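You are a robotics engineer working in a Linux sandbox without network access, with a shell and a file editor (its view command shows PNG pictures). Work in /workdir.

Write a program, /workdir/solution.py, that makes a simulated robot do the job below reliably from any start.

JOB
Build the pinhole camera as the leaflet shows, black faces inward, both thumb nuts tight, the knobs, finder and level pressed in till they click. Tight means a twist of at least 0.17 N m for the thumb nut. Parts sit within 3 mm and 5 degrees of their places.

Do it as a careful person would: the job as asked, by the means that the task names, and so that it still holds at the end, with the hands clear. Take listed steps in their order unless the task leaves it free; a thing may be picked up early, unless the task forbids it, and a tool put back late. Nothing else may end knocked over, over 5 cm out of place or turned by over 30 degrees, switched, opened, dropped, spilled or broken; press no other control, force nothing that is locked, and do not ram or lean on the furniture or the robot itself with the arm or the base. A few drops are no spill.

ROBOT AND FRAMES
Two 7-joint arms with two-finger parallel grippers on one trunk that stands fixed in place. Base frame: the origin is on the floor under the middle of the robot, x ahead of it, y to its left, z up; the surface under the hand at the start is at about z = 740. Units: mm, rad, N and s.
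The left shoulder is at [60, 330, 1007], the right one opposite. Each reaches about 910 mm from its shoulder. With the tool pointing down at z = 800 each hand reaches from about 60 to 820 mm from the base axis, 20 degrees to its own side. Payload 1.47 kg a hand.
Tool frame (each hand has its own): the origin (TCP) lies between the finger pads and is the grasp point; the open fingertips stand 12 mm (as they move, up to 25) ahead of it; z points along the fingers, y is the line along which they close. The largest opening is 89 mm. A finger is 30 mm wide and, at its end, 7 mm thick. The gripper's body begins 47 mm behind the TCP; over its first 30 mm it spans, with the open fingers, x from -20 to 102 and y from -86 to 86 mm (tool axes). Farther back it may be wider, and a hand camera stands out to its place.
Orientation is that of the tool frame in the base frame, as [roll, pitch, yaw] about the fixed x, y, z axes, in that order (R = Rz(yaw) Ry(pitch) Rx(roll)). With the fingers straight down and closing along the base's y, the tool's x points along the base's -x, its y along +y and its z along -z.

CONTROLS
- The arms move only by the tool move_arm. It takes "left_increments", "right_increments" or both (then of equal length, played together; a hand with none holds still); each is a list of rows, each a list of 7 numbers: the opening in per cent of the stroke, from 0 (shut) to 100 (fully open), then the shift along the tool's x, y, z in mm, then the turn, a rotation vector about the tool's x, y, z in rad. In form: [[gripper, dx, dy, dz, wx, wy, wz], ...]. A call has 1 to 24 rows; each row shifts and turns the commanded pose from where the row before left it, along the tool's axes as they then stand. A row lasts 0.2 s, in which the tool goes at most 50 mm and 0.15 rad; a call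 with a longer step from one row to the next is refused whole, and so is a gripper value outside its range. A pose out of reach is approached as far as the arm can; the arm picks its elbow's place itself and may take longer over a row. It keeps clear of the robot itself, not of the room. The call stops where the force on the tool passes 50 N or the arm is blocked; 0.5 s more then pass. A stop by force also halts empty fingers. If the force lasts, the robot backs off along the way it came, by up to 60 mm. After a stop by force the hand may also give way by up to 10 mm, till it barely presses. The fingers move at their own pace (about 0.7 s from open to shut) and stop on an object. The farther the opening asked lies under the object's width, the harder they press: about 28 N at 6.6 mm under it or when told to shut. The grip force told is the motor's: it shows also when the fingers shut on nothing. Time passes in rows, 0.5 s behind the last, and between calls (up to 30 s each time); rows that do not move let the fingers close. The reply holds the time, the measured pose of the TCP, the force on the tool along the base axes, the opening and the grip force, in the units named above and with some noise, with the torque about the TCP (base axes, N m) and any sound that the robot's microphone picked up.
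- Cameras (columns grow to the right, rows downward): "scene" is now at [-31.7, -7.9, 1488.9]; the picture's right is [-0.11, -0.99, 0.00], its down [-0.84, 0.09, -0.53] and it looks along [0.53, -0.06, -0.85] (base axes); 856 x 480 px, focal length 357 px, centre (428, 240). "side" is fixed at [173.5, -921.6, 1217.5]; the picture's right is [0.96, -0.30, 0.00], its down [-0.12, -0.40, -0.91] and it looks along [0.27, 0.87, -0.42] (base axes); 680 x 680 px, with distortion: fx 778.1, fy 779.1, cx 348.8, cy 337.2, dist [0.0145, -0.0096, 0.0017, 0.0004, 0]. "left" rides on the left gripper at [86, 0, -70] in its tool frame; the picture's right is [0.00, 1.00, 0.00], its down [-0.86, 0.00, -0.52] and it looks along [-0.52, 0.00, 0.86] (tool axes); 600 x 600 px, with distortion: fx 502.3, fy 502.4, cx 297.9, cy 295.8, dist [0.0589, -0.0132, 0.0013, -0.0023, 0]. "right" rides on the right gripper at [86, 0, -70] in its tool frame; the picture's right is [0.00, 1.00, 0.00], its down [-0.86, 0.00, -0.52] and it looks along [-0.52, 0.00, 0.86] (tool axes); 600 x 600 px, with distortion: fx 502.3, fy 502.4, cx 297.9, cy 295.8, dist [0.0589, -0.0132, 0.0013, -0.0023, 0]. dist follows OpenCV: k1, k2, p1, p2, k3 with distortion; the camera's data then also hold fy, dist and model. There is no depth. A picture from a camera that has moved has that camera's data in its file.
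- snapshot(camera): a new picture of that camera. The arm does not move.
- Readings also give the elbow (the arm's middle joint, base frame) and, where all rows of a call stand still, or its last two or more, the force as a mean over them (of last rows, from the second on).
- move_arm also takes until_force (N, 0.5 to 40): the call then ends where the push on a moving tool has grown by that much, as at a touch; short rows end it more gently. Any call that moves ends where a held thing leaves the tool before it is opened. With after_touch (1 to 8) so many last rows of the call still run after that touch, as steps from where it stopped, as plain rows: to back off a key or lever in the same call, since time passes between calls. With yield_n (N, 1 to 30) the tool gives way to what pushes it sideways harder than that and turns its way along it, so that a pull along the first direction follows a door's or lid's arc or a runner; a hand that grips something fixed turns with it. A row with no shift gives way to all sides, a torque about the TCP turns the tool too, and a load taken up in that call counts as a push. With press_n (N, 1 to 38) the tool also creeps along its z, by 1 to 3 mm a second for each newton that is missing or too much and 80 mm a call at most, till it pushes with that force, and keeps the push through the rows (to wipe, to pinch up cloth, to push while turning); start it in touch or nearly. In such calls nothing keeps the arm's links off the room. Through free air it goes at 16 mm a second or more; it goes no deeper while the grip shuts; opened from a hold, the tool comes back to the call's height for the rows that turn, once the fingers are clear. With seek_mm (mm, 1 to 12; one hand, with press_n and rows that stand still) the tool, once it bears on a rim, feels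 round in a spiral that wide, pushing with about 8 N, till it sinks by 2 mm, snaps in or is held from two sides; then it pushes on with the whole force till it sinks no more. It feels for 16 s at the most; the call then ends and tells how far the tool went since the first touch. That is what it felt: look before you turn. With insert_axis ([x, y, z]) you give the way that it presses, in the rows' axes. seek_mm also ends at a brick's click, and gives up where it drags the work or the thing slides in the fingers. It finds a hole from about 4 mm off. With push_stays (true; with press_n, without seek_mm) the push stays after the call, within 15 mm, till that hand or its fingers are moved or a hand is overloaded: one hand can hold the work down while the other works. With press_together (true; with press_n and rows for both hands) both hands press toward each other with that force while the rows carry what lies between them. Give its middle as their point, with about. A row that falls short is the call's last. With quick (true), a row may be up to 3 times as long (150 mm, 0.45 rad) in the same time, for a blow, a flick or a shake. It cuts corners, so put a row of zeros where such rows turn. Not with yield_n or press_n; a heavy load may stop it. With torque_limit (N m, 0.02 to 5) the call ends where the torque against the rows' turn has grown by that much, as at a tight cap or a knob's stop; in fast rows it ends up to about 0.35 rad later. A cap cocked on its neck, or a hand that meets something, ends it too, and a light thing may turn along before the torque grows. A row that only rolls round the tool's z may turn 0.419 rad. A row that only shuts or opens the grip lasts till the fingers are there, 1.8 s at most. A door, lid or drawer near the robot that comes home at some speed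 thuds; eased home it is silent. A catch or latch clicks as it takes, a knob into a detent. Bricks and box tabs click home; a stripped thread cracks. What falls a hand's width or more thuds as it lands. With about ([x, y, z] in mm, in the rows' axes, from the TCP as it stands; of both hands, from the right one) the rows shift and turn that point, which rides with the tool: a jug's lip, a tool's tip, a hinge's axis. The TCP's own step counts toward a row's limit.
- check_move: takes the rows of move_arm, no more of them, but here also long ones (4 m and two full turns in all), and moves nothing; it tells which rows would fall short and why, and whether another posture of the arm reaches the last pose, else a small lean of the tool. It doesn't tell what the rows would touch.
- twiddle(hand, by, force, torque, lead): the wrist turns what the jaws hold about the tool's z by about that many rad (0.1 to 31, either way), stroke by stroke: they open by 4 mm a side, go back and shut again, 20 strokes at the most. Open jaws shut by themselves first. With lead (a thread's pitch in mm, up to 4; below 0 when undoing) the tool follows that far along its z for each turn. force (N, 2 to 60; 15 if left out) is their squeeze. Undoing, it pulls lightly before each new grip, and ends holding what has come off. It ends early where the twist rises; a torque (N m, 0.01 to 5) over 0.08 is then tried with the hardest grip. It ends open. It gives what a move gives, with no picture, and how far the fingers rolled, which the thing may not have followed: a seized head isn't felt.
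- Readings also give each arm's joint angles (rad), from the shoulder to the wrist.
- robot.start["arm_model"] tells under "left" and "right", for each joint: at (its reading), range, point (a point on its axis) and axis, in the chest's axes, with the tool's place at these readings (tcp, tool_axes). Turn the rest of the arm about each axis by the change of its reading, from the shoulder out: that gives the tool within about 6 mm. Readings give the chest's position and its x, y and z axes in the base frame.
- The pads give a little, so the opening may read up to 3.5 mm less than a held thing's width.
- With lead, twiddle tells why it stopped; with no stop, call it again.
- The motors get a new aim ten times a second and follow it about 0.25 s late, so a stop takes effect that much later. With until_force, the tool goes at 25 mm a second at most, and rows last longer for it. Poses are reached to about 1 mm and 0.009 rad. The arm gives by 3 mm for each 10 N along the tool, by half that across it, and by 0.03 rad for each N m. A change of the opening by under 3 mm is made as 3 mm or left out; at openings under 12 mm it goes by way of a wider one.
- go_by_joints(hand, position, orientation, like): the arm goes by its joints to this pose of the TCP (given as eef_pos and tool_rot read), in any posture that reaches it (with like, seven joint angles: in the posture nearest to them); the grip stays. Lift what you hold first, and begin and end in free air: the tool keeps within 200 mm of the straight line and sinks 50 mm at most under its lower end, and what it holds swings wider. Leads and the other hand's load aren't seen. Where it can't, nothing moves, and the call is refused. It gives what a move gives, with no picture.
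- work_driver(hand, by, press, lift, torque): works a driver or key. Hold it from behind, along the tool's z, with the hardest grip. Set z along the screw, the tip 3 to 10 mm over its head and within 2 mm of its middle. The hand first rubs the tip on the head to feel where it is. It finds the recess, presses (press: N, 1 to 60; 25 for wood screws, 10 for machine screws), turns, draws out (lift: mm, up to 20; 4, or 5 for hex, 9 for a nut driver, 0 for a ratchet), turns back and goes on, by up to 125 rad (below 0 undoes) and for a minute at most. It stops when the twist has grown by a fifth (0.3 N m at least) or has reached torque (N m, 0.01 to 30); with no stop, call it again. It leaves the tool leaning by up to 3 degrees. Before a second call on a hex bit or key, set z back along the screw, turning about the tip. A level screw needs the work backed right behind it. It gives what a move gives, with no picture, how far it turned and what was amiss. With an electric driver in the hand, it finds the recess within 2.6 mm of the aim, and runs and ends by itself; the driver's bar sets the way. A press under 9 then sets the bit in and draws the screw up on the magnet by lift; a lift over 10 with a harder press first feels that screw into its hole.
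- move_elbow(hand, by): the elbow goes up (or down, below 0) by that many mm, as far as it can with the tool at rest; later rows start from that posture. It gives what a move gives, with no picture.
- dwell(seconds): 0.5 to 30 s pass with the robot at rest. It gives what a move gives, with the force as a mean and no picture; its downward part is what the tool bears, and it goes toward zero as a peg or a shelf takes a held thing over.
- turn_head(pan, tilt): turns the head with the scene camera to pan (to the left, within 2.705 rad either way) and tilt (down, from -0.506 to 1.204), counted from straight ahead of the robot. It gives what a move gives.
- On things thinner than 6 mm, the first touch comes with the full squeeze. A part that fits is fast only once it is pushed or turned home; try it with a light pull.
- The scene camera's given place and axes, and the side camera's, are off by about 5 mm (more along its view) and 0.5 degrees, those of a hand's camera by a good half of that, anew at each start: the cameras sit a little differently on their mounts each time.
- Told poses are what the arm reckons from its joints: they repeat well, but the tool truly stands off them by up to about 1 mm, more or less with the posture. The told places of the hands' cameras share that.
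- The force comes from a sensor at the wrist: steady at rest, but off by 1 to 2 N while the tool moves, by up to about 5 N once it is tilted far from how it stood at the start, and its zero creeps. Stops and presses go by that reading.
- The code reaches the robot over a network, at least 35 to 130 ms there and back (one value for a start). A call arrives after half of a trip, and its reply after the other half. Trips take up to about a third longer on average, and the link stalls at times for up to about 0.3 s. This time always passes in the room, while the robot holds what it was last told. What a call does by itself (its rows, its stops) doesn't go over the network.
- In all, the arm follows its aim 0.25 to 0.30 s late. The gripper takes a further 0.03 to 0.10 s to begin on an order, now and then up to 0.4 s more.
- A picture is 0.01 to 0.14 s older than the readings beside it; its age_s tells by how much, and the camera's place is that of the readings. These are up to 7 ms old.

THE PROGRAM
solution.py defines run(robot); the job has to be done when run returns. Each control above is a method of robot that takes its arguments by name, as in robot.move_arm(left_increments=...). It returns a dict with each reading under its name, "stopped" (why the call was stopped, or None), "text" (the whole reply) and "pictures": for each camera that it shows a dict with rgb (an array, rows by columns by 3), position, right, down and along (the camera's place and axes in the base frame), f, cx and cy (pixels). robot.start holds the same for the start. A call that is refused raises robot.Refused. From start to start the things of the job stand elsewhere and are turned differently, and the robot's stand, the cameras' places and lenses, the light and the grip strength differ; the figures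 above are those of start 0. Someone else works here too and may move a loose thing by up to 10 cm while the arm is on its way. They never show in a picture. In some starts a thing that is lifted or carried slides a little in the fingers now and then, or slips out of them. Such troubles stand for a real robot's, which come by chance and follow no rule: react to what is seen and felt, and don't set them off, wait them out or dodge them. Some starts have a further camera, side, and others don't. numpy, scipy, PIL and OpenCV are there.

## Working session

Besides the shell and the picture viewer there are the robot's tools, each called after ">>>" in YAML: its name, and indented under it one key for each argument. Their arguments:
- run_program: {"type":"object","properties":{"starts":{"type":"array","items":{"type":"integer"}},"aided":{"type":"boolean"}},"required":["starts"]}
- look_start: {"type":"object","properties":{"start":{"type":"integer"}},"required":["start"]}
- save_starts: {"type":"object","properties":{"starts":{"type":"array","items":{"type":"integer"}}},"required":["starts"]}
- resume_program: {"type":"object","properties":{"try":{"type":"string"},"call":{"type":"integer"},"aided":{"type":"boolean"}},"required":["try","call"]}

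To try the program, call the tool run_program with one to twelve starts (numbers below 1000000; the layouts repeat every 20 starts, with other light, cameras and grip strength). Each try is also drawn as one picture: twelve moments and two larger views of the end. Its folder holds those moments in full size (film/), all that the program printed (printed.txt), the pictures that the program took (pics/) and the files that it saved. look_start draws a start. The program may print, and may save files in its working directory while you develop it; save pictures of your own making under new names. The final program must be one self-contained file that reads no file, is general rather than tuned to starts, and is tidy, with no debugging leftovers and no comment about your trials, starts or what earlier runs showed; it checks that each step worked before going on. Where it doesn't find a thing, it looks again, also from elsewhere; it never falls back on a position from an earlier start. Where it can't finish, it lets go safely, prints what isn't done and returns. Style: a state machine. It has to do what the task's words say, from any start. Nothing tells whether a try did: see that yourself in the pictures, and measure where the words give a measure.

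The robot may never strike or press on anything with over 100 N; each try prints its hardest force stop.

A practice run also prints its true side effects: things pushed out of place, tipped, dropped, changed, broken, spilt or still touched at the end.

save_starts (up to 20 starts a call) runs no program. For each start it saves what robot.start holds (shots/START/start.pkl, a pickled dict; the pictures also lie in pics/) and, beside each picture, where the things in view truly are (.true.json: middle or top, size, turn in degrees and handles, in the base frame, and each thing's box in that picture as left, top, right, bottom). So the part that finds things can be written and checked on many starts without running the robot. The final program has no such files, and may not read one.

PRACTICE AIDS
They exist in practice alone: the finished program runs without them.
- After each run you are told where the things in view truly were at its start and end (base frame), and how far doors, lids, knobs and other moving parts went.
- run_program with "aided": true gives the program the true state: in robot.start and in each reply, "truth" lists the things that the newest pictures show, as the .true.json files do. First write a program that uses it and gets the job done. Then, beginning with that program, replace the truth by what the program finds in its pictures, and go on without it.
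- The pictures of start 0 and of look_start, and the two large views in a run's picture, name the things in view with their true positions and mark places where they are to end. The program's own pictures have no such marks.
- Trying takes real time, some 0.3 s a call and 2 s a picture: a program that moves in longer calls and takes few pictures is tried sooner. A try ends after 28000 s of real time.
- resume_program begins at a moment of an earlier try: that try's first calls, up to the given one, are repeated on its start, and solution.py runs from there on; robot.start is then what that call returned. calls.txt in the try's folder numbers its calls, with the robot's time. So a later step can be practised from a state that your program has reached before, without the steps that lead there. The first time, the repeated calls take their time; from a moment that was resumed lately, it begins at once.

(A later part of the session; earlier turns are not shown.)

```bash
cd /workdir/dev; cat p10_cell.py
```

```text
# ---------------------------------------------------------------- moving and looking

PINCH = np.array([0.0, 0.0, 16.0])


@functools.lru_cache(maxsize=None)
def blanket(height):
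    """A layer over the whole table that stands for things whose places aren't known."""
    return Shape([box(1000, 1600, (0, height), "print")], step=500), shift(500, 0, TABLE)


def slide_cost(shape, A, B, pinch):
    """The evidence that it takes to believe in a slide from pose A to B. A turn about the pinch
    or a slide downward is likelier than any other."""
    x, y, z = apply(B @ inv(A), pinch) - pinch
    return 0.25 * gone(shape, A, B) + 0.7 * math.hypot(x, y, max(z, 0))


class Cell:
    """The robot at its bench."""

    def __init__(self, robot):
        self.robot, self.rig, self.bench = robot, Rig(robot), Bench()
        self.arms, self.surveyed = self.rig.arms, False

    def obstacles(self, height=75, more=()):
        return Obstacles([*self.bench.solids(), *more, blanket(height if self.surveyed else 105)])

    def make_room(self, arm):
        for other in self.arms:
            if other is not arm and not other.parked:
                self.park(other)

    def move(self, arm, goal, more=()):
        """Moves an arm to goal, over what is in the way and any more solids; tells whether it got there."""
        for _ in range(2):
            paths = itertools.islice(routes(arm, goal, self.obstacles(more=more)), 0, 9, 2)
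            path = next((path for path in paths if len(path) < 24 and arm.reaches(path)), None)
            if path is None:
                break
            if arm.follow(path, rest=1):
                return True
            note("SHORT", arm.hand, apart(arm.T, goal), arm.stopped, arm.q)  #D
            if arm.stopped and "force" in arm.stopped:
                raise Trouble(f"the {arm.hand} arm has met something")
        note("no route", arm.hand, goal[:3, 3])  #D
        return False

    def travel(self, arm, goal):
        self.make_room(arm)
        return self.move(arm, goal)

    def park(self, arm, more=()):
        """Takes an arm up and aside, where its camera sees its half of the table."""
        for heading in (0, 0.8, -0.8):
            if self.move(arm, arm.viewpoint((480, arm.side * 390, TABLE), 540, heading), more):
                break
        arm.parked = True

    def withdraw(self, arm):
        """Draws an empty hand back along its fingers and up."""
        back = arm.aim @ shift(z=-20)
        arm.follow([back, cleared(back, arm.balls(), self.obstacles())], stride=15)

    def within_reach(self, plan):
        """Asks the robot whether the arm can go through a plan."""
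        arm, path = plan.arm, []
        here, q = arm.aim, arm.q
        for site in (plan.pick, plan.place):
            above = raised(site.tool, 90)
            leg, q = swing(arm.chain, here, q, above)
            path, here = path + leg[2:-1:2] + [above, site.tool, above], above
        self.make_room(arm)
        return len(path) < 24 and arm.reaches(path[:-1])

    def plumb(self, arm, place, gap):
        """A handy pose of the tool at a place, with the fingers straight down."""
        tools = [pose(place, self.bench.base.T[:3, :3] @ rot(k * math.pi / 4 * UP) @ DOWN) for k in range(8)]
        Q, costs = arm.chain.solve(tools, arm.q)
        obstacles = Obstacles(self.bench.solids())
        costs += 0.3 * np.abs(Q[:, 6] - arm.q[6]) - [room_for([tool], gap, obstacles, 3.0) for tool in tools]
        return tools[costs.argmin()]

    def head_view(self):
        return View(self.robot.snapshot(camera="scene")["pictures"]["scene"])

    def view_of(self, arm, target, far, leans=(0.3, 0.54, 0.1), heading=None, without=(), unlike=()):
        """A picture of a point from a pose that the arm gets to easily, or None. The line of sight
        may be hidden by the things without, and is to differ from those of the views unlike."""
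        outward = math.atan2(target[1] - arm.side * 330, target[0] - 60)
        choices = grid((far, far + 60, far + 140), np.arange(-5, 7) * math.pi / 6, leans)
        tools = np.array([arm.viewpoint(target, *choice) for choice in choices])
        Q, costs = arm.chain.solve(tools, arm.q)
        for k, (distance, bearing, lean) in enumerate(choices):
            costs[k] += (distance - far) / 30 + 0.4 * leans.index(lean) + (
                0.3 * abs(Q[k, 6] - arm.q[6]) if heading is None else 2 * abs(wrap(bearing - outward - heading)))
            costs[k] += sum(8 * max(0.0, 0.9 - angle_between((tools[k] @ arm.mount)[:3, 3] - target, view.eye - target))
                            for view in unlike)
        obstacles, balls, tries = self.obstacles(40), arm.balls(), 0
        for k in np.argsort(costs)[:np.isfinite(costs).sum()]:
            eye = (tools[k] @ arm.mount)[:3, 3]
            hidden = any(shape.cast(apply(inv(T), eye), (target - eye)[None] @ T[:3, :3], 4.0)[0][0] < 0.9
                         for shape, T in self.bench.solids(*without))
            if not hidden and is_free([tools[k]], balls, obstacles):
                if self.travel(arm, tools[k]):
                    return arm.look()
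                tries += 1
                if tries == 4:
                    break
        return None

    def look_for(self, names, first=None):
        """Looks over the table, patch by patch, as long as things of the kinds named are missing.
        A doubtful find counts only when no patch has shown a better one."""
        places, views = grid((380, 620), (0, 320, -320)), []
        if first is not None:
            places = [first[:2]] + sorted(places, key=lambda place: norm(place - first[:2]))
        for x, y in places:
            if all(self.bench.missing(name) <= 0 for name in names):
                return
            arms = sorted(self.arms, key=lambda arm: 150 * arm.parked - arm.side * y)
            looks = (self.view_of(arm, np.array([x, y, TABLE]), 360, (0.1, 0.3), 0, self.bench.things) for arm in arms)
            for view in itertools.islice(filter(None, looks), 1):
                if view.sees(self.bench.base.middle[None])[0]:
                    self.locate_base(view)
                views.append(view)
                readings = [self.bench.read(view)]
                for name in names:
                    self.bench.seek(name, readings, CLEAR)
                show("search", view, [t.solid for t in self.bench.named(*names)] + [self.bench.base.solid])  #D
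        readings = [self.bench.read(view) for view in views]
        for name in names:
            self.bench.seek(name, readings)

    def calibrate(self, arm):
        """Measures how an arm's camera sits, from views of the base, and finds the base exactly."""
        base = self.bench.base
        target = base.T[:3, 3] + 35 * UP
        views = [self.view_of(arm, target, far, (lean,), heading, (base,)) for heading, lean, far in
                 ((0, 0.1, 260), (1.9, 0.54, 240), (0, 0.7, 240), (-1.9, 0.54, 240))]
        views = [view for view in views if view]
        readings, results = [Reading(view) for view in views], []
        for T in (base.T, base.T @ turn(z=math.pi)) if len(views) > 1 else ():
            for _ in range(2):
                for view in views:
                    view.T = view.tool @ arm.mount
                offsets = [-nudge(base.kind.shape, level(T), reading) for reading in readings]
                mount, T, share = calibrate(base.kind.shape, level(T), views, arm.mount, offsets)
            results.append((share, mount, T))
        share, mount, T = max(results, key=lambda result: result[0], default=(0, None, None))
        note("calibrate", arm.hand, len(views), [r[0] for r in results])  #D
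        if share < 0.62:
            raise Trouble("the base can't be made out")
        arm.mount, base.T = mount, level(T)

    def locate_base(self, view, others=()):
        """Fits the camera, as far as it is built, to a view; tells whether it was seen."""
        base = self.bench.base
        shape, others = base.kind.shape, list(others) + self.bench.solids(base)

        def fitted(T, loose):
            freedom = (loose, loose, 0.02, 0.0002, 0.0002, 0.01 * loose)
            return fit(shape, level(T), [view], freedom, others=near_to(others, shape, T), reaches=COARSE[1:])

        T, share, evidence = fitted(base.T, 1.2)
        note("base", (T - base.T)[:3, 3], wrap(yaw_of(T) - yaw_of(base.T)) * 57.3, share, evidence)  #D
        if share < 0.55:
            starts = [snap(shape, base.T @ turn(z=yaw), view, 12, others) for yaw in (0, -0.05, 0.05)]
            if evidence < 35:
                reading = Reading(view, self.bench.table, others)
                places = seeds(base.kind, [reading], 3, self.bench.floor) + [base.middle]
                finds = self.bench.finds(base.kind, [reading], places, 3, (base,))
                starts += [min((find.T, find.T @ turn(z=math.pi)), key=lambda T: apart(T, base.T)[1])
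                           for find in finds[:2]]
            moved = max((fitted(start, 4.0) for start in starts), key=lambda result: result[2])
            note("base moved?", (moved[0] - base.T)[:3, 3], moved[1:])  #D
            if moved[2] > max(1.25 * evidence + 8, 30):
                T, share, evidence = moved
        if evidence > 18:
            base.T = level(T)
        return evidence > 18

    def find_base(self, arm):
        """Looks for the base past the part in the fingers: from either side, then from higher up."""
        for lift, side in ((0, 0), (0, 1), (90, 0), (180, 1)):
            view = self.look_aside(arm, side, lift)
            if self.locate_base(view, [(arm.load[0], view.tool @ arm.load[1])]):
                show("aside", view, [self.bench.base.solid])  #D
                return view
        raise Trouble("the camera isn't made out")

    def locate_host(self, view, names, others):
        """The base's frame as the built parts named have it, which may sit a little off."""
        bench = self.bench
        if not names:
            return bench.base.T
        host = assembled(tuple(step for step in bench.built if STEPS[step][0] in names), False)
        rest = assembled(tuple(step for step in bench.built if STEPS[step][0] not in names))
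        T, share, _ = fit(host, bench.base.T, [view], (0.4, 0.4, 0.02, 0.0002, 0.0002, 0.004), bench.base.T[:3, :3],
                          others=[(rest, bench.base.T), *others])
        note("host", (inv(bench.base.T) @ T)[:3, 3], wrap(yaw_of(T) - yaw_of(bench.base.T)) * 57.3, share)  #D
        return level(T)

    def fit_load(self, arm, view, H, loose=False):
        """Fits the pose H of the part in the fingers to a view; returns the pose and its evidence.
        A part can roll only in a shallow grip, and a slight rise is the view's error of depth."""
        shape, axes, about = arm.load[0], view.tool[:3, :3], apply(view.tool, PINCH)
        start, others = view.tool @ H, [self.bench.base.solid]
        trials = [(start, (0.6, 0.25, 0.1, 0.003, 0.003, 0.002))]
        if loose:
            shallow = tip_at(arm.gap) - apply(H, shape.points)[:, 2].min() < 14
            roll = 0.01 if shallow else 0.002
            swings = [(0, pitch) for pitch in (0, -0.035, 0.035, -0.08, 0.08, -0.2, 0.2)]
            swings += [(-0.035, 0), (0.035, 0)] * int(shallow)
            swung = [twist(np.array([0, 0, 0, *swing, 0]), axes, about) @ start for swing in swings]
            trials = [(T, (0.6, 0.3, 0.6, roll, 0.03, 0.002)) for T in swung]
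            for T in swung[:1] + swung[3:7]:
                trials.append((snap(shape, T, view, 12, others, axes.T[::2]), (2, 0.3, 2, roll, 0.05, 0.002)))
        results = [fit(shape, T, [view], freedom, axes, about, others, COARSE[1:] if loose else FINE)
                   for T, freedom in trials]
        T, share, evidence = max(results, key=lambda result: result[2] - slide_cost(shape, start, result[0], about))
        rise, sight = (apply(T @ inv(start), about) - about)[2], about - view.eye
        if loose and 0 < rise < 2.5:
            T = pose(sight * rise / max(-sight[2], 60)) @ T
        D = inv(view.tool) @ T @ inv(H)  #D
        note("loose" if loose else "load", apply(D, PINCH) - PINCH, rotvec(D)[:2] * 57.3, share, evidence)  #D
        return inv(view.tool) @ T, evidence

    def has_slid(self, arm, view, held, slid):
        """Whether a view speaks clearly for the second of two fits of the part in the fingers."""
        shape, poses = arm.load[0], view.tool @ np.array([held[0], slid[0]])
        gains, areas = self.bench.read(view).score(shape, poses)
        lead = slid[1] - held[1] + 15 * (gains[1] - gains[0]) / (areas.max() + 200)
        doubt = (0.5 + 0.05 * abs(held[1])) * (1 if gone(shape, *poses) > 2 else 4)
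        note("lead", lead, "needs", doubt + slide_cost(shape, *poses, apply(view.tool, PINCH)))  #D
        return lead > doubt + slide_cost(shape, *poses, apply(view.tool, PINCH))

    def look_aside(self, arm, side=0, lift=0):
        """A picture from a little before or behind the camera; the hand then comes back."""
        here, obstacles = arm.aim, Obstacles(self.bench.solids())
        up = cleared(raised(here, lift), arm.balls(), self.obstacles())
        asides = sorted((pose(60 * k * self.bench.base.T[:3, 1]) @ up for k in BOTH),
                        key=lambda T: T[:3, 3] @ -(here @ arm.mount)[:3, 2], reverse=bool(side))
        aside = next((T for T in asides if is_free(between(up, T, 6), arm.balls(), obstacles, 10.0)
                      and arm.reaches([up, T])), raised(up, 30))
        arm.follow([up, aside], stride=20, rest=1)
        view = arm.look()
        arm.follow([up, here], stride=20, rest=1)
        return view

    def measure_load(self, arm, view):
        """Looks whether the part has slid in the fingers, and makes sure of a long slide."""
        shape, H = arm.load
        held, slid = (self.fit_load(arm, view, H, loose) for loose in (False, True))
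        moved = self.has_slid(arm, view, held, slid)
        if moved and gone(shape, held[0], slid[0]) > 2:
            show("slid", view, [(shape, view.tool @ slid[0]), (shape, view.tool @ held[0])])  #D
            view = self.look_aside(arm)
            held, slid = (self.fit_load(arm, view, T) for T, _ in (held, slid))
            moved = self.has_slid(arm, view, held, slid)
            show("slid2", view, [(shape, view.tool @ slid[0]), (shape, view.tool @ held[0])])  #D
            note("SLID" * int(moved))  #D
        arm.load = shape, (slid if moved else held)[0]

    def hold_down(self, arm, point, worker):
        """Sets the shut fingertips on a point and bears down, leaning away from the other hand,
        which is to spin about its z at the pose worker. Tells whether there was a way."""
        tips, radii = hand_balls(0)
        away = math.atan2(*(point - worker[:3, 3])[1::-1])
        tools = []
        for lean, bearing, spin in grid((0.3, 0.45, 0.6), (0, -0.6, 0.6), np.arange(4) * QUARTER):
            T = turn(z=away + bearing) @ turn(y=lean) @ turn(z=spin) @ pose(rotation=DOWN)
            points = apply(T, tips[radii == 0])
            tools.append(pose(point - points[points[:, 2] < points[:, 2].min() + 0.5].mean(0)) @ T)
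        sweep = Shape([cyl(216, (-160, -45), "print"), cyl(130, (-400, 25), "print")], step=200)
        Q, costs = arm.chain.solve(tools, arm.q)
        obstacles = Obstacles(self.bench.solids())
        for k, tool in enumerate(tools):
            room = Obstacles([(sweep, worker)]).room(apply(tool, tips), radii, 60.0)
            free = room > 20 and room_for([raised(tool, 4)], 0, obstacles) > 2
            costs[k] += tilts(tool) + 0.1 * abs(Q[k, 6] - arm.q[6]) - room / 20 if free else np.inf
        arm.grip = 0.0
        for k in np.argsort(costs)[:min(np.isfinite(costs).sum(), 8)]:
            if self.move(arm, raised(tools[k], 22)) and arm.reaches([raised(tools[k], -4)]):
                arm.follow([raised(tools[k], lift) for lift in (16, 11, 7, 4, 2, 0, -2, -4)], until_force=4)
                arm.play([[0.0] * 7] * 5, press_n=10, push_stays=True)
                note("held down", arm.hand, tilts(tools[k]) * 57.3, (arm.T - tools[k])[:3, 3], arm.force)  #D
                return True
        return False
```

```bash
cd /workdir/dev; cat p06_arm.py p07_route.py
```

```text
# ---------------------------------------------------------------- arms

STROKE = 88.8
DOWN = np.diag([-1.0, 1.0, -1.0])


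class Trouble(Exception):
    """Something did not go as it should."""


def tip_at(gap):
    """How far the fingertips stand ahead of the TCP at an opening."""
    lean = (35.465 - (STROKE - gap) / 2) / 55
    return 55 * math.sqrt(1 - lean * lean) - 30.04


@functools.lru_cache(maxsize=64)
def hand_balls(gap):
    """The hand at an opening as balls in the tool frame: middles and radii."""
    balls = []
    for back, side in itertools.product((0, 2.5, 5, 8, 12, 16, 21, 27, 34, 42), BOTH):
        wide = min(16.0, 12 + 0.8 * back)
        thick = float(np.interp(back, (0, 12, 20, 45), (7, 8.5, 15, 26)))
        rim = [(x, y) for x in np.linspace(-wide, wide, 9) for y in (0, thick)]
        rim += [(k * wide, y * thick) for k in BOTH for y in (0.33, 0.67)]
        balls += [(x, side * (gap / 2 + y), tip_at(gap) - back, 0) for x, y in rim]
    balls += [(0, y * (gap / 2 + 24), -66, 20) for y in np.linspace(-1, 1, 7)]
    balls += [(0, k * (gap / 2 + 22), tip_at(gap) - 58, 18) for k in BOTH]
    balls += [(84, k * 10, -70, 22) for k in BOTH] + [(0, k * 20, -105, 42) for k in BOTH]
    balls += [(55, 0, -100, 24), (0, 0, -150, 46), (0, 0, -200, 50), (0, 0, -245, 55)]
    balls = np.array(balls)
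    return balls[:, :3], balls[:, 3]


@functools.lru_cache(maxsize=64)
def finger_shape(gap):
    """What the fingers hide from the hand's own camera."""
    tip = tip_at(gap) + 1.2
    layers = ((0, 14, 8.5), (14, 40, 17), (40, 70, 42))
    return Shape([box(35, (k * max(gap / 2 - 1.6, gap / 4), k * (gap / 2 + thick)), (tip - far, tip - near), "black")
                  for k in BOTH for near, far, thick in layers], step=50)


@functools.lru_cache(maxsize=64)
def hand_shape(gap):
    """A hand and its wrist, for the other hand to keep clear of."""
    body = [box(46, gap + 88, (-100, -20), "black"), box((0, 106), 64, (-125, -47), "black"),
            cyl(120, (-330, -75), "black")]
    return Shape(finger_shape(gap).solids + body, step=50)


def between(A, B, count):
    """Poses at even steps from A, which is left out, to B."""
    swing = rotvec(A[:3, :3].T @ B[:3, :3])
    return [pose(A[:3, 3] + t * (B[:3, 3] - A[:3, 3]), A[:3, :3] @ rot(t * swing))
            for t in np.arange(1, count + 1) / count]


def raised(T, by):
    return shift(z=by) @ T


class Chain:
    """An arm's kinematics, from the robot's own model of its joints."""

    def __init__(self, model, chest):
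        self.at, self.limits = np.array(model["at"]), np.array(model["range"])
        self.points = apply(chest, model["point"])
        self.axes = unit(np.array(model["axis"]) @ chest[:3, :3].T)
        self.tool = chest @ pose(model["tcp"], Rotation.from_matrix(
            np.array(model["tool_axes"]).T).as_matrix())
        self.skews = np.array([cross(axis, np.eye(3)).T for axis in self.axes])

    def forward(self, Q):
        """For rows of joint angles: the tool's poses, and each joint's point and axis."""
        T = np.tile(np.eye(4), (len(Q), 1, 1))
        step, points, axes = T.copy(), [], []
        for point, axis, K, angle in zip(self.points, self.axes, self.skews, (Q - self.at).T):
            points.append(T[:, :3, :3] @ point + T[:, :3, 3])
            axes.append(T[:, :3, :3] @ axis)
            angle = angle[:, None, None]
            step[:, :3, :3] = np.eye(3) + np.sin(angle) * K + (1 - np.cos(angle)) * (K @ K)
            step[:, :3, 3] = point - step[:, :3, :3] @ point
            T = T @ step
        return T @ self.tool, np.stack(points, 1), np.stack(axes, 1)

    def room(self, Q):
        return np.minimum(Q - self.limits[:, 0], self.limits[:, 1] - Q)

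    def solve(self, goals, seed):
        """Joint angles for each goal and how awkward they are (inf where it isn't reached)."""
        goals = np.asarray(goals)
        Q = np.tile(seed, (len(goals), 1))
        for _ in range(24):
            T, points, axes = self.forward(Q)
            z = T[:, :3, 2]
            miss = np.hstack([(goals[:, :3, 3] - T[:, :3, 3]) / 300, goals[:, :3, 2] - z])
            ease = np.clip(self.room(Q) / 0.3, 0.15, 1)
            J = ease[..., None] * np.concatenate([cross(axes, T[:, None, :3, 3] - points) / 300,
                                                  cross(axes, z[:, None])], 2)
            step = ease * (J @ np.linalg.solve(J.transpose(0, 2, 1) @ J + 5e-4 * np.eye(6),
                                               miss[..., None]))[..., 0]
            step /= np.maximum(np.abs(step).max(1, keepdims=True) / 0.25, 1)
            Q = np.clip(Q + step, self.limits[:, 0] + 0.03, self.limits[:, 1] - 0.03)
        T, _, axes = self.forward(Q)
        x, goal_x = T[:, :3, 0], goals[:, :3, 0]
        Q[:, 6] = wrap(Q[:, 6] + np.arctan2((cross(x, goal_x) * axes[:, 6]).sum(1), (x * goal_x).sum(1)))
        room = self.room(Q)
        elbow = np.linalg.norm(points[:, 5] - points[:, 0], axis=1)
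        strain = (6 * np.maximum(0.5 - room[:, 6], 0) + 6 * np.maximum(0.45 - Q[:, 5], 0)
                  + 0.05 * np.maximum(elbow - 615, 0) + 2 * np.maximum(np.abs(Q[:, 4]) - 1.3, 0))
        reached = (np.abs(miss).max(1) < 2e-3) & (room[:, 6] > 0.08)
        return Q, np.where(reached, strain, np.inf)

    def forearm(self, q):
        """Balls along the wrist and the forearm."""
        points = self.forward(q[None])[1][0]
        share = np.linspace(0, 0.8, 5)[:, None]
        return points[5] + share * (points[3] - points[5]), np.full(5, 58.0)


class Arm:
    """One arm with its hand and camera.

    T is the measured pose and aim the commanded one. mount is the camera's pose in the tool frame;
    load is the shape in the fingers, load_width wide, with its pose in that frame.
    """

    def __init__(self, rig, hand):
        start = rig.robot.start
        self.rig, self.hand, self.side = rig, hand, 1 if hand == "left" else -1
        chest = pose(start["chest position"], np.array(start["chest axes"]).T)
        self.chain = Chain(start["arm_model"][hand], chest)
        self.read(start)
        self.aim, self.grip, self.parked, self.stopped = self.T, 100.0, False, None
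        self.load, self.load_width = None, 0.0
        self.mount = inv(self.T) @ View(start["pictures"][hand]).T

    def read(self, reply):
        def reading(name):
            return np.array(reply[f"{self.hand}_{name}"], float)

        self.T = pose(reading("eef_pos"), Rotation.from_euler("xyz", reading("tool_rot")).as_matrix())
        self.q, self.force = reading("joint angles"), reading("ft_force")
        self.gap = float(reading("finger_gap"))

    def rows(self, path, stride, swing):
        rows, here = [], self.aim
        for goal in path:
            far, angle = apart(here, goal)
            for T in between(here, goal, math.ceil(max(far / stride, angle / swing) - 1e-4)):
                step, here = inv(here) @ T, T
                rows.append([self.grip, *step[:3, 3].tolist(), *rotvec(step).tolist()])
        return rows

    def call(self, name, **arguments):
        """Runs a control that leaves the commanded pose about where the tool ends."""
        reply, self.parked = self.rig.call(name, **arguments), False
        self.stopped = reply["stopped"]
        turned = apart(self.aim, self.T)[1] > 0.015
        self.aim = self.T if turned else pose(self.T[:3, 3], self.aim[:3, :3])
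        if self.load and self.gap < self.load_width - 1.6:
            self.load = None
            raise Trouble("the part has slipped out of the fingers")
        return reply

    def play(self, rows, **options):
        return self.call("move_arm", **{self.hand + "_increments": rows}, **options)

    def follow(self, path, stride=46.0, swing=0.145, rest=0, **options):
        """Moves through the poses of path; tells whether it came to the end unstopped."""
        still = [[self.grip] + [0.0] * 6]
        rows = self.rows(path, stride, swing) + still * rest or still
        calls = math.ceil(len(rows) / 24)
        for part in np.array_split(np.array(rows), calls):
            if self.play(part.tolist(), **options)["stopped"]:
                return False
        far, angle = apart(path[-1], self.T)
        if far < 2.5 and angle < 0.02:
            self.aim = path[-1]
        return far < 6 and angle < 0.05

    def reaches(self, path):
        """Asks the robot whether the arm can follow a path from where it is."""
        rows = self.rows(path, 1e3, 2.0) or [[self.grip] + [0.0] * 6]
        try:
            reply = self.rig.robot.check_move(**{self.hand + "_increments": rows})
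        except self.rig.robot.Refused:
            return False
        return not any("fall short" in key for key in reply)

    def settle(self, goal, point=(0, 0, 0), within=0.55):
        """Brings the tool to goal, most exactly at a point that is given in the tool frame."""
        for _ in range(4):
            miss = apply(goal, point) - apply(self.T, point)
            swing = rotvec(goal[:3, :3] @ self.T[:3, :3].T)
            swing = np.where(np.abs(swing) > 0.0058, swing, 0)
            if np.abs(miss).max() < within and not swing.any():
                return
            R = rot(swing)
            miss -= (R - np.eye(3)) @ self.T[:3, :3] @ point
            aim = pose(self.aim[:3, 3] + np.round(miss), R @ self.aim[:3, :3])
            self.follow([aim], stride=10, swing=0.05, rest=1)

    def set_gap(self, gap):
        aim, self.grip = self.aim, min(100.0, max(0.0, 100 * gap / STROKE))
        self.play([[self.grip] + [0.0] * 6])
        self.aim = aim

    def viewpoint(self, target, far, heading, lean=0.0):
        """The tool's pose for the camera to see target. The camera stands out from the hand toward
        heading; with no lean it looks straight down, and with a lean it looks back at the hand's side."""
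        camera = pose(target) @ turn(z=heading - QUARTER) @ turn(x=math.pi - lean) @ shift(z=-far)
        return camera @ inv(self.mount)

    def look(self):
        view = View(self.rig.robot.snapshot(camera=self.hand)["pictures"][self.hand])
        view.T, view.tool = self.T @ self.mount, self.T
        view.blinds = [(finger_shape(round(self.gap)), view.tool)]
        return view

    def balls(self):
        """The hand, as it is about to be opened, and its load as balls in the tool frame."""
        points, radii = hand_balls(round(max(self.gap, self.grip * STROKE / 100)))
        few = (radii > 0) | (np.arange(len(radii)) % 3 == 0)
        held = apply(self.load[1], self.load[0].points[::4]) if self.load else np.zeros((0, 3))
        return np.vstack([points[few], held]), np.concatenate([radii[few], np.zeros(len(held))])


class Rig:
    """The robot, with the newest readings of both arms and whether a click has been heard."""

    def __init__(self, robot):
        self.robot, self.clicked = robot, False
        self.arms = [Arm(self, hand) for hand in HANDS]

    def call(self, name, **arguments):
        reply = getattr(self.robot, name)(**arguments)
        for arm in self.arms:
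            arm.read(reply)
        self.clicked |= any(sound in str(reply.get("heard")) for sound in ("snap", "click"))
        return reply


# ---------------------------------------------------------------- free space

class Obstacles:
    """Solids (shape, pose), with a box about each for a quick first test."""

    def __init__(self, solids):
        self.solids = list(solids)
        self.middles = np.array([apply(T, shape.middle) for shape, T in self.solids]).reshape(-1, 3)
        self.halves = np.array([np.abs(T[:3, :3]) @ (shape.hi - shape.middle)
                                for shape, T in self.solids]).reshape(-1, 3)

    def room(self, points, radii, enough=20.0):
        """The least room between balls and the solids, counted up to enough."""
        lo, hi = (points - radii[:, None]).min(0) - enough, (points + radii[:, None]).max(0) + enough
        least = enough
        for k in np.flatnonzero(((self.middles + self.halves > lo) & (self.middles - self.halves < hi)).all(1)):
            shape, T = self.solids[k]
            local = (points - T[:3, 3]) @ T[:3, :3]
            x, y, z = (np.abs(local - shape.middle) - (shape.hi - shape.middle)).T
            near = np.maximum(np.maximum(x, y), z) - radii < least
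            if near.any():
                least = min(least, float((shape.distance(local[near]) - radii[near]).min()))
        return least


def swept(poses, points, radii):
    """Balls of the tool frame at each of the poses."""
    return np.vstack([apply(T, points) for T in poses]), np.tile(radii, len(poses))


def is_free(poses, balls, obstacles, margin=14.0):
    points, radii = swept(poses, *balls)
    return (points[:, 2] - radii).min() >= TABLE + margin and obstacles.room(points, radii, margin) >= margin


def cleared(T, balls, obstacles):
    """A pose raised till the hand is well clear of everything."""
    for lift in range(0, 250, 10):
        if is_free([raised(T, lift)], balls, obstacles, 15.0):
            return raised(T, lift)
    return raised(T, 150)


def swing(chain, start, q0, goal):
    """Poses from start to goal that turn the tool as the joints can, and the joints' last angles."""
    Q, strain = chain.solve([goal], q0)
    if not np.isfinite(strain[0]):
        Q = chain.solve([goal], chain.at)[0]
    count = int(max(apart(start, goal)[0] / 70, np.abs(Q[0] - q0).max() / 0.35)) + 1
    shares = np.arange(1, count)[:, None] / count
    turns = chain.forward(q0 + shares * (Q[0] - q0))[0][:, :3, :3]
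    places = start[:3, 3] + shares * (goal - start)[:3, 3]
    return [start] + [pose(p, R) for p, R in zip(places, turns)] + [goal], Q[0]


def routes(arm, goal, obstacles):
    """Paths up, across and down to goal that keep clear of obstacles, the lowest first."""
    balls = arm.balls()
    start, end = (cleared(T, balls, obstacles) for T in (arm.aim, goal))
    straight = swing(arm.chain, start, arm.q, end)[0]
    arch = np.sin(np.linspace(0, math.pi, len(straight)))
    for pull, lift in sorted(itertools.product((0, 120), range(0, 300, 20)), key=sum):
        level = min(start[2, 3], end[2, 3]) + lift
        path = [shift(-pull * share, 0, max(level - T[2, 3], 0)) @ T for share, T in zip(arch, straight)]
        if is_free(path[:1] + [T for A, B in zip(path, path[1:]) for T in between(A, B, 3)], balls, obstacles):
            yield path + [goal]
```

```bash
cd /workdir/dev; cat p09_plan.py p01_geom.py
```

```text
# ---------------------------------------------------------------- planning a pick and a place

BACK_OFF, ROOMY, STEEPEST = 45.0, 5.0, math.radians(62)
GAZE = turn(y=-0.545)


class Grasp:
    """The tool's pose G in a part's frame when the jaws are shut on its width. The grasps of a
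    family differ only by a shift."""

    def __init__(self, G, width, cost, family):
        self.G, self.width, self.cost, self.family = G, width, cost, family


def finger_poses(kind, jaw):
    """The tool's poses for a jaw, with their angles: at some depths past each of its aims, and as
    deep as the table allows under a part that lies on it."""
    y, u, up = jaw.frame[:3, 1], jaw.frame[:3, 0], jaw.frame[:3, 2]
    points, radii = hand_balls(round(jaw.width))
    floors = [(-rest[2] * (k, k, 1), kind.shape.lowest(rest)) for rest in kind.rests if abs(rest[2] @ y) < 0.1
              for k in (BOTH if kind.spin != 1 else (1,))]
    for (a, height), angle in grid(jaw.aims, np.radians(range(-165 if kind.spin == 1 else 0, 181, 15))):
        z = math.sin(angle) * u - math.cos(angle) * up
        G = pose(apply(jaw.frame, (a, 0, height)) - tip_at(jaw.width) * z, np.column_stack([cross(y, z), y, z]))
        deepest = [(far - 1.2 - (apply(G, points) @ down + radii).max()) / (z @ down)
                   for down, far in floors if z @ down > 0.45]
        for depth in [depth for depth in deepest if depth < 21] + [2, 4, 6.5, 9, 12, 16, 21]:
            yield G @ shift(z=depth), angle


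@functools.lru_cache(maxsize=None)
def grasps(kind):
    """The ways to hold a part. A good one covers much of it, near its middle, and goes deep."""
    found, itself = [], Obstacles([(kind.shape, np.eye(4))])
    for jaw in kind.jaws:
        faces = apply(jaw.frame, [(a, 0, z) for u0, u1, z0, z1 in jaw.faces
                                  for a in np.arange(u0 + 0.5, u1) for z in np.arange(z0 + 0.5, z1)])
        points, radii = hand_balls(round(jaw.width + 4))
        reach, tried = tip_at(jaw.width), set()
        for G, angle in finger_poses(kind, jaw):
            cell, local = (angle, *np.round(G[:3, 3] / 1.5)), apply(inv(G), faces)
            back = reach - local[:, 2]
            held = local[(back > 0.5) & (back < 34) & (np.abs(local[:, 0]) < np.minimum(14, 11 + 0.8 * back))]
            span = math.sqrt(held.var(0).sum()) if len(held) > 8 and cell not in tried else 0.0
            tried.add(cell)
            if span > 1.6 and itself.room(apply(G, points), radii, 1.0) > 0.6:
                lever, deep = norm(cross(kind.shape.middle - G[:3, 3], G[:3, 2])), reach - held[:, 2].min()
                cost = (jaw.cost + 4 / min(span, 6) + 8 / deep + 0.25 * np.clip(11 - deep, 0, 5)
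                        + 0.02 * (lever + deep + max(deep - 20, 0)))
                found += [Grasp(G @ turn(z=roll), jaw.width, cost, (jaw.axis, angle, roll)) for roll in (0, math.pi)]
    return found


def tilts(tools):
    return np.arccos(np.clip(-tools[..., 2, 2], -1, 1))


def room_for(poses, gap, obstacles, enough=ROOMY):
    """The least room that the hand has at poses."""
    points, radii = swept(poses, *hand_balls(round(gap)))
    floor = (points[:, 2] - radii).min() - TABLE
    return floor if floor < 0 else min(3 * floor - 1.5, obstacles.room(points, radii, enough))


def backed(tool, *distances):
    return [tool @ shift(z=-distance) for distance in distances]


class Site:
    """Where a part is taken or let go: its pose, the tool's, the opening, and how much too high."""

    def __init__(self, part, tool, gap, early):
        self.part, self.tool, self.gap, self.early = part, tool, gap, early


def opening(tool, width, obstacles):
    """Ways to come at a part: the opening, no height, and the cost of the tightness."""
    shut = room_for([tool], width, obstacles)
    for spare, cost in ((16, 0.0), (10, 0.4), (6, 1.2)):
        gap = min(max(width + spare, 13), STROKE)
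        room = shut if shut < 1 else min(shut, room_for(backed(tool, 0, 12, 26, BACK_OFF), gap, obstacles))
        if room >= 1:
            yield gap, 0.0, cost + 2.5 * (1 / room - 1 / ROOMY)


def letting_go(tool, width, obstacles, fall):
    """Ways to let a part go: the opening, the height over its seat, and their cost."""
    gap = max(width + 6, 13)
    for early in np.linspace(0, fall, 1 + math.ceil(fall / 2)):
        high = raised(tool, early)
        room = room_for([high], width, obstacles)
        if room >= 0.9:
            room = min(room, room_for([raised(high, 12), raised(high, 30)], width, obstacles),
                       room_for(backed(high, 0, 12, 30), gap, obstacles))
        if room >= 0.9:
            yield gap, early, 0.15 * early + 2 * (1 / room - 1 / ROOMY)
            if room > 2.5:
                return


class Sites:
    """The poses that a part has, or may get if a fall is given, and how the arms can serve them."""

    def __init__(self, poses, solids, fall=None, costs=0.0, steepest=STEEPEST):
        self.poses, self.obstacles, self.fall, self.costs = np.array(poses), Obstacles(solids), fall, costs
        self.steepest, self.strains, self.ways = steepest, {}, {}

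    def leaning(self, grasp):
        tools = self.poses @ grasp.G
        askew = np.abs(tools[:, 2, 1])
        fair = (tilts(tools) < self.steepest) & (askew < (0.3 if self.fall is not None or len(self.poses) > 4 else 0.55))
        flat = np.maximum(tilts(tools @ GAZE) - 0.8, 0) * (self.fall is not None)
        return np.where(fair, 2.5 * tilts(tools) ** 2 + 4 * flat ** 2 + 6 * askew + self.costs, np.inf)

    def strain(self, arm, grasp):
        """For each pose, how awkward the arm stands; the same for all grasps of a family."""
        if (arm, grasp.family) not in self.strains:
            self.strains[arm, grasp.family] = costs = self.leaning(grasp)
            fair = np.flatnonzero(np.isfinite(costs))
            tools = self.poses[fair] @ grasp.G
            Q, strain = arm.chain.solve(np.concatenate([tools, raised(tools, 90)]), arm.q)
            for k, q, cost in zip(fair, Q, strain.reshape(2, -1).max(0)):
                free = np.isfinite(cost) and self.obstacles.room(*arm.chain.forearm(q)) > 10
                costs[k] += cost + 0.1 * abs(q[6] - arm.q[6]) if free else np.inf
        return self.strains[arm, grasp.family]

    def way(self, grasp, k):
        if (grasp, k) not in self.ways:
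            tool = self.poses[k] @ grasp.G
            ways = (opening(tool, grasp.width, self.obstacles) if self.fall is None
                    else letting_go(tool, grasp.width, self.obstacles, self.fall))
            self.ways[grasp, k] = min(((cost, Site(self.poses[k], tool, gap, early)) for gap, early, cost in ways),
                                      key=lambda way: way[0], default=(np.inf, None))
        return self.ways[grasp, k]

    def best(self, arm, grasp):
        """The cheapest site for an arm and a grasp, after its cost."""
        strain, best = self.strain(arm, grasp), (np.inf, None)
        for k in np.argsort(strain):
            if strain[k] >= best[0] - 0.1:
                break
            cost, site = self.way(grasp, k)
            best = (cost + strain[k], site) if cost + strain[k] < best[0] else best
        return best


class Plan:
    def __init__(self, arm, grasp, pick, place, cost):
        self.arm, self.grasp, self.pick, self.place, self.cost, self.then = arm, grasp, pick, place, cost, None
        self.sort = arm, grasp.family, *np.round(pick.tool[:3, 0]), *np.round(place.tool[:3, 0])


def plans(kind, picks, places, arms):
    """Ways to take a part from one of picks to one of places, the cheapest first.

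    arms maps each arm to the cost of using it.
    """
    bounds = [(grasp.cost + extra + picks.strain(arm, grasp).min() + places.strain(arm, grasp).min(), arm, grasp)
              for grasp in grasps(kind) if np.isfinite(picks.leaning(grasp).min(initial=np.inf)
                                                       + places.leaning(grasp).min(initial=np.inf))
              for arm, extra in arms.items()]
    waiting = []
    for bound, arm, grasp in sorted(bounds, key=lambda item: item[0]) + [(np.inf, None, None)]:
        waiting.sort(key=lambda plan: plan.cost)
        while waiting and waiting[0].cost < bound + 0.3:
            yield waiting.pop(0)
        if not np.isfinite(bound):
            return
        first, pick = picks.best(arm, grasp)
        second, place = places.best(arm, grasp) if pick else (np.inf, None)
        if place:
            waiting.append(Plan(arm, grasp, pick, place, grasp.cost + arms[arm] + first + second))


def squared(kind, T):
    """A round part's pose spun about its axis so that its y is level."""
    if kind.spin or abs(T[2, 2]) > 0.995:
        return T
    return T @ turn(z=math.atan2(T[2, 1], T[2, 0]))


def alike(kind, T):
    return [squared(kind, T) @ likeness for likeness in kind.likenesses()]


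def free_spots(kind, bench, solids):
    """Three places on the table with room for a part, the handiest first, each with its cost."""
    places = np.array([(x, y, TABLE + 10) for x, y in grid(range(280, 700, 20), range(-460, 461, 20))])
    room = np.min([shape.distance(apply(inv(T), places)) for shape, T in solids]
                  + [margin_in(bench.table, places[:, :2])], 0) - kind.shape.radius
    worth = np.minimum(room, 50) - 0.08 * np.linalg.norm((places[:, :2] - (470, 0)) * (1.5, 0.6), axis=1)
    spots = []
    for k in np.argsort(-worth):
        if len(spots) < 3 and all(norm(places[k] - spot) > 90 for spot, _ in spots):
            spots.append((places[k], 0.03 * (worth.max() - worth[k])))
    return spots


def rests_from(kind, T):
    """The ways in which a part may be put down: those of its kind, and as it lay at pose T."""
    ups = np.array(alike(kind, T))[:, 2, :3]
    lay = max(kind.rests, key=lambda rest: (ups @ rest[2]).max())
    return [rest for rest in kind.stands if not np.allclose(rest, lay)] + [lay]


def stages(kind, rests, bench, solids):
    """Free places on the table where a part may be put down to be taken anew."""
    obstacles, poses, costs = Obstacles(solids), [], []
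    for (spot, cost), rest, yaw in grid(free_spots(kind, bench, solids), rests, np.arange(12) * math.pi / 6):
        spins = (0, math.pi) if kind.spin != 1 and abs(rest[2, 2]) < 0.5 else (0,)
        for R in (rot(yaw * UP) @ rest @ rot(spin * UP) for spin in spins):
            T = pose((*(spot - R @ kind.shape.middle)[:2], TABLE + kind.shape.lowest(R)), R)
            points = apply(T, kind.shape.points[::3])
            if obstacles.room(points, np.zeros(len(points))) > 12:
                poses.append(T)
                costs.append(cost)
    fall = 5.0 if kind.name in ("level", "thumb nut") else 1.0
    return Sites(np.reshape(poses, (-1, 4, 4)), solids, fall, np.array(costs))


def leading_on(kind, stops, goals, arms, limit=np.inf):
    """Adds to the cost of each of stops that of the way on to goals, which must be under limit."""
    again, onward = Sites(stops.poses, stops.obstacles.solids), np.full(len(stops.poses), np.inf)
    for goal in goals:
        for plan in itertools.islice(plans(kind, again, goal, arms), 150):
            costs = plan.cost - again.best(plan.arm, plan.grasp)[0] + again.strain(plan.arm, plan.grasp)
            for k in np.flatnonzero(costs < np.minimum(onward - 0.5, plan.cost + 3)):
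                onward[k] = min(onward[k], costs[k] + again.way(plan.grasp, k)[0])
            if plan.cost > min(limit, onward.min() + 3):
                break
    stops.costs = stops.costs + np.where(onward < limit, onward, np.inf)
    return stops


def servings(kind, sites, arm):
    """The cheaper ways for an arm to serve one of sites: cost, grasp and site, none much like another."""
    ways = {}
    for grasp in sorted(grasps(kind), key=lambda grasp: grasp.cost):
        key = grasp.family, *np.round(apply(grasp.G, (0, 0, tip_at(grasp.width))) / 16)
        if key not in ways and np.isfinite(sites.leaning(grasp).min()):
            cost, site = sites.best(arm, grasp)
            if site:
                ways[key] = cost + grasp.cost, grasp, site
    return sorted(ways.values(), key=lambda way: way[0])[:40]


def meeting(kind, giver, give, taker, take):
    """A pose in the air for a part in which both arms hold it easily, or None."""
    across = unit(give.G[:3, 2] - take.G[:3, 2] - (give.G - take.G)[:3, 3] / 250)
    other = unit(cross(across, np.eye(3)[np.abs(across).argmin()]))
    frame = pose(kind.shape.middle, np.column_stack([other, across, cross(other, across)]))
    poses = np.array([shift(450, 0, TABLE + 230) @ turn(z=yaw + math.pi * (giver.side > 0)) @ turn(y=pitch) @ inv(frame)
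                      for yaw, pitch in grid((0, -0.5, 0.5), np.arange(12) * math.pi / 6)])
    costs = sum(arm.chain.solve(poses @ grasp.G, arm.q)[1] + tilts(poses @ grasp.G) ** 2
                for arm, grasp in ((giver, give), (taker, take)))
    return poses[costs.argmin()] if costs.min() < 8 else None


def handovers(kind, picks, seats, arms):
    """Plans by which one hand takes a part and gives it to the other, which goes on by plan.then."""
    pairs = [(first[0] + second[0], giver, first, taker, second) for giver, taker in itertools.permutations(arms)
             for first, second in grid(servings(kind, picks, giver), servings(kind, seats, taker))]
    for cost, giver, (_, give, pick), taker, (_, take, seat) in sorted(pairs, key=lambda pair: pair[0])[:1500]:
        hand = Obstacles([(hand_shape(round(give.width + 12)), give.G)])
        if hand.room(*swept(backed(take.G, 0, BACK_OFF), *hand_balls(round(take.width + 16)))) > 12:
            part = meeting(kind, giver, give, taker, take)
            if part is not None:
                plan = Plan(giver, give, pick, Site(part, part @ give.G, give.width + 12, 0.0), cost)
                plan.then = Plan(taker, take, Site(part, part @ take.G, take.width + 16, 0.0), seat, cost)
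                yield plan

# ---------------------------------------------------------------- geometry

def rot(vector):
    return cv2.Rodrigues(np.asarray(vector, float))[0]


def rotvec(matrix):
    return Rotation.from_matrix(matrix[:3, :3]).as_rotvec()


def pose(position=(0, 0, 0), rotation=None):
    T = np.eye(4)
    T[:3, 3] = position
    if rotation is not None:
        T[:3, :3] = rotation
    return T


def shift(x=0.0, y=0.0, z=0.0):
    return pose((x, y, z))


def turn(x=0.0, y=0.0, z=0.0):
    return pose(rotation=rot((x, y, z)))


def inv(T):
    return pose(-T[:3, :3].T @ T[:3, 3], T[:3, :3].T)


def apply(T, points):
    return np.asarray(points, float) @ T[:3, :3].T + T[:3, 3]


def unit(v):
    return v / (np.linalg.norm(v, axis=-1, keepdims=True) + 1e-12)


def norm(v):
    return float(np.linalg.norm(v))


def yaw_of(T):
    return math.atan2(T[1, 0], T[0, 0])


def wrap(angle):
    return (angle + math.pi) % (2 * math.pi) - math.pi


def angle_between(a, b):
    return math.acos(max(-1.0, min(1.0, float(unit(a) @ unit(b)))))


def apart(A, B):
    """Distance and angle between two poses."""
    return norm(A[:3, 3] - B[:3, 3]), norm(rotvec(A[:3, :3].T @ B[:3, :3]))


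def cross(a, b):
    return np.stack([a[..., 1] * b[..., 2] - a[..., 2] * b[..., 1],
                     a[..., 2] * b[..., 0] - a[..., 0] * b[..., 2],
                     a[..., 0] * b[..., 1] - a[..., 1] * b[..., 0]], -1)
```

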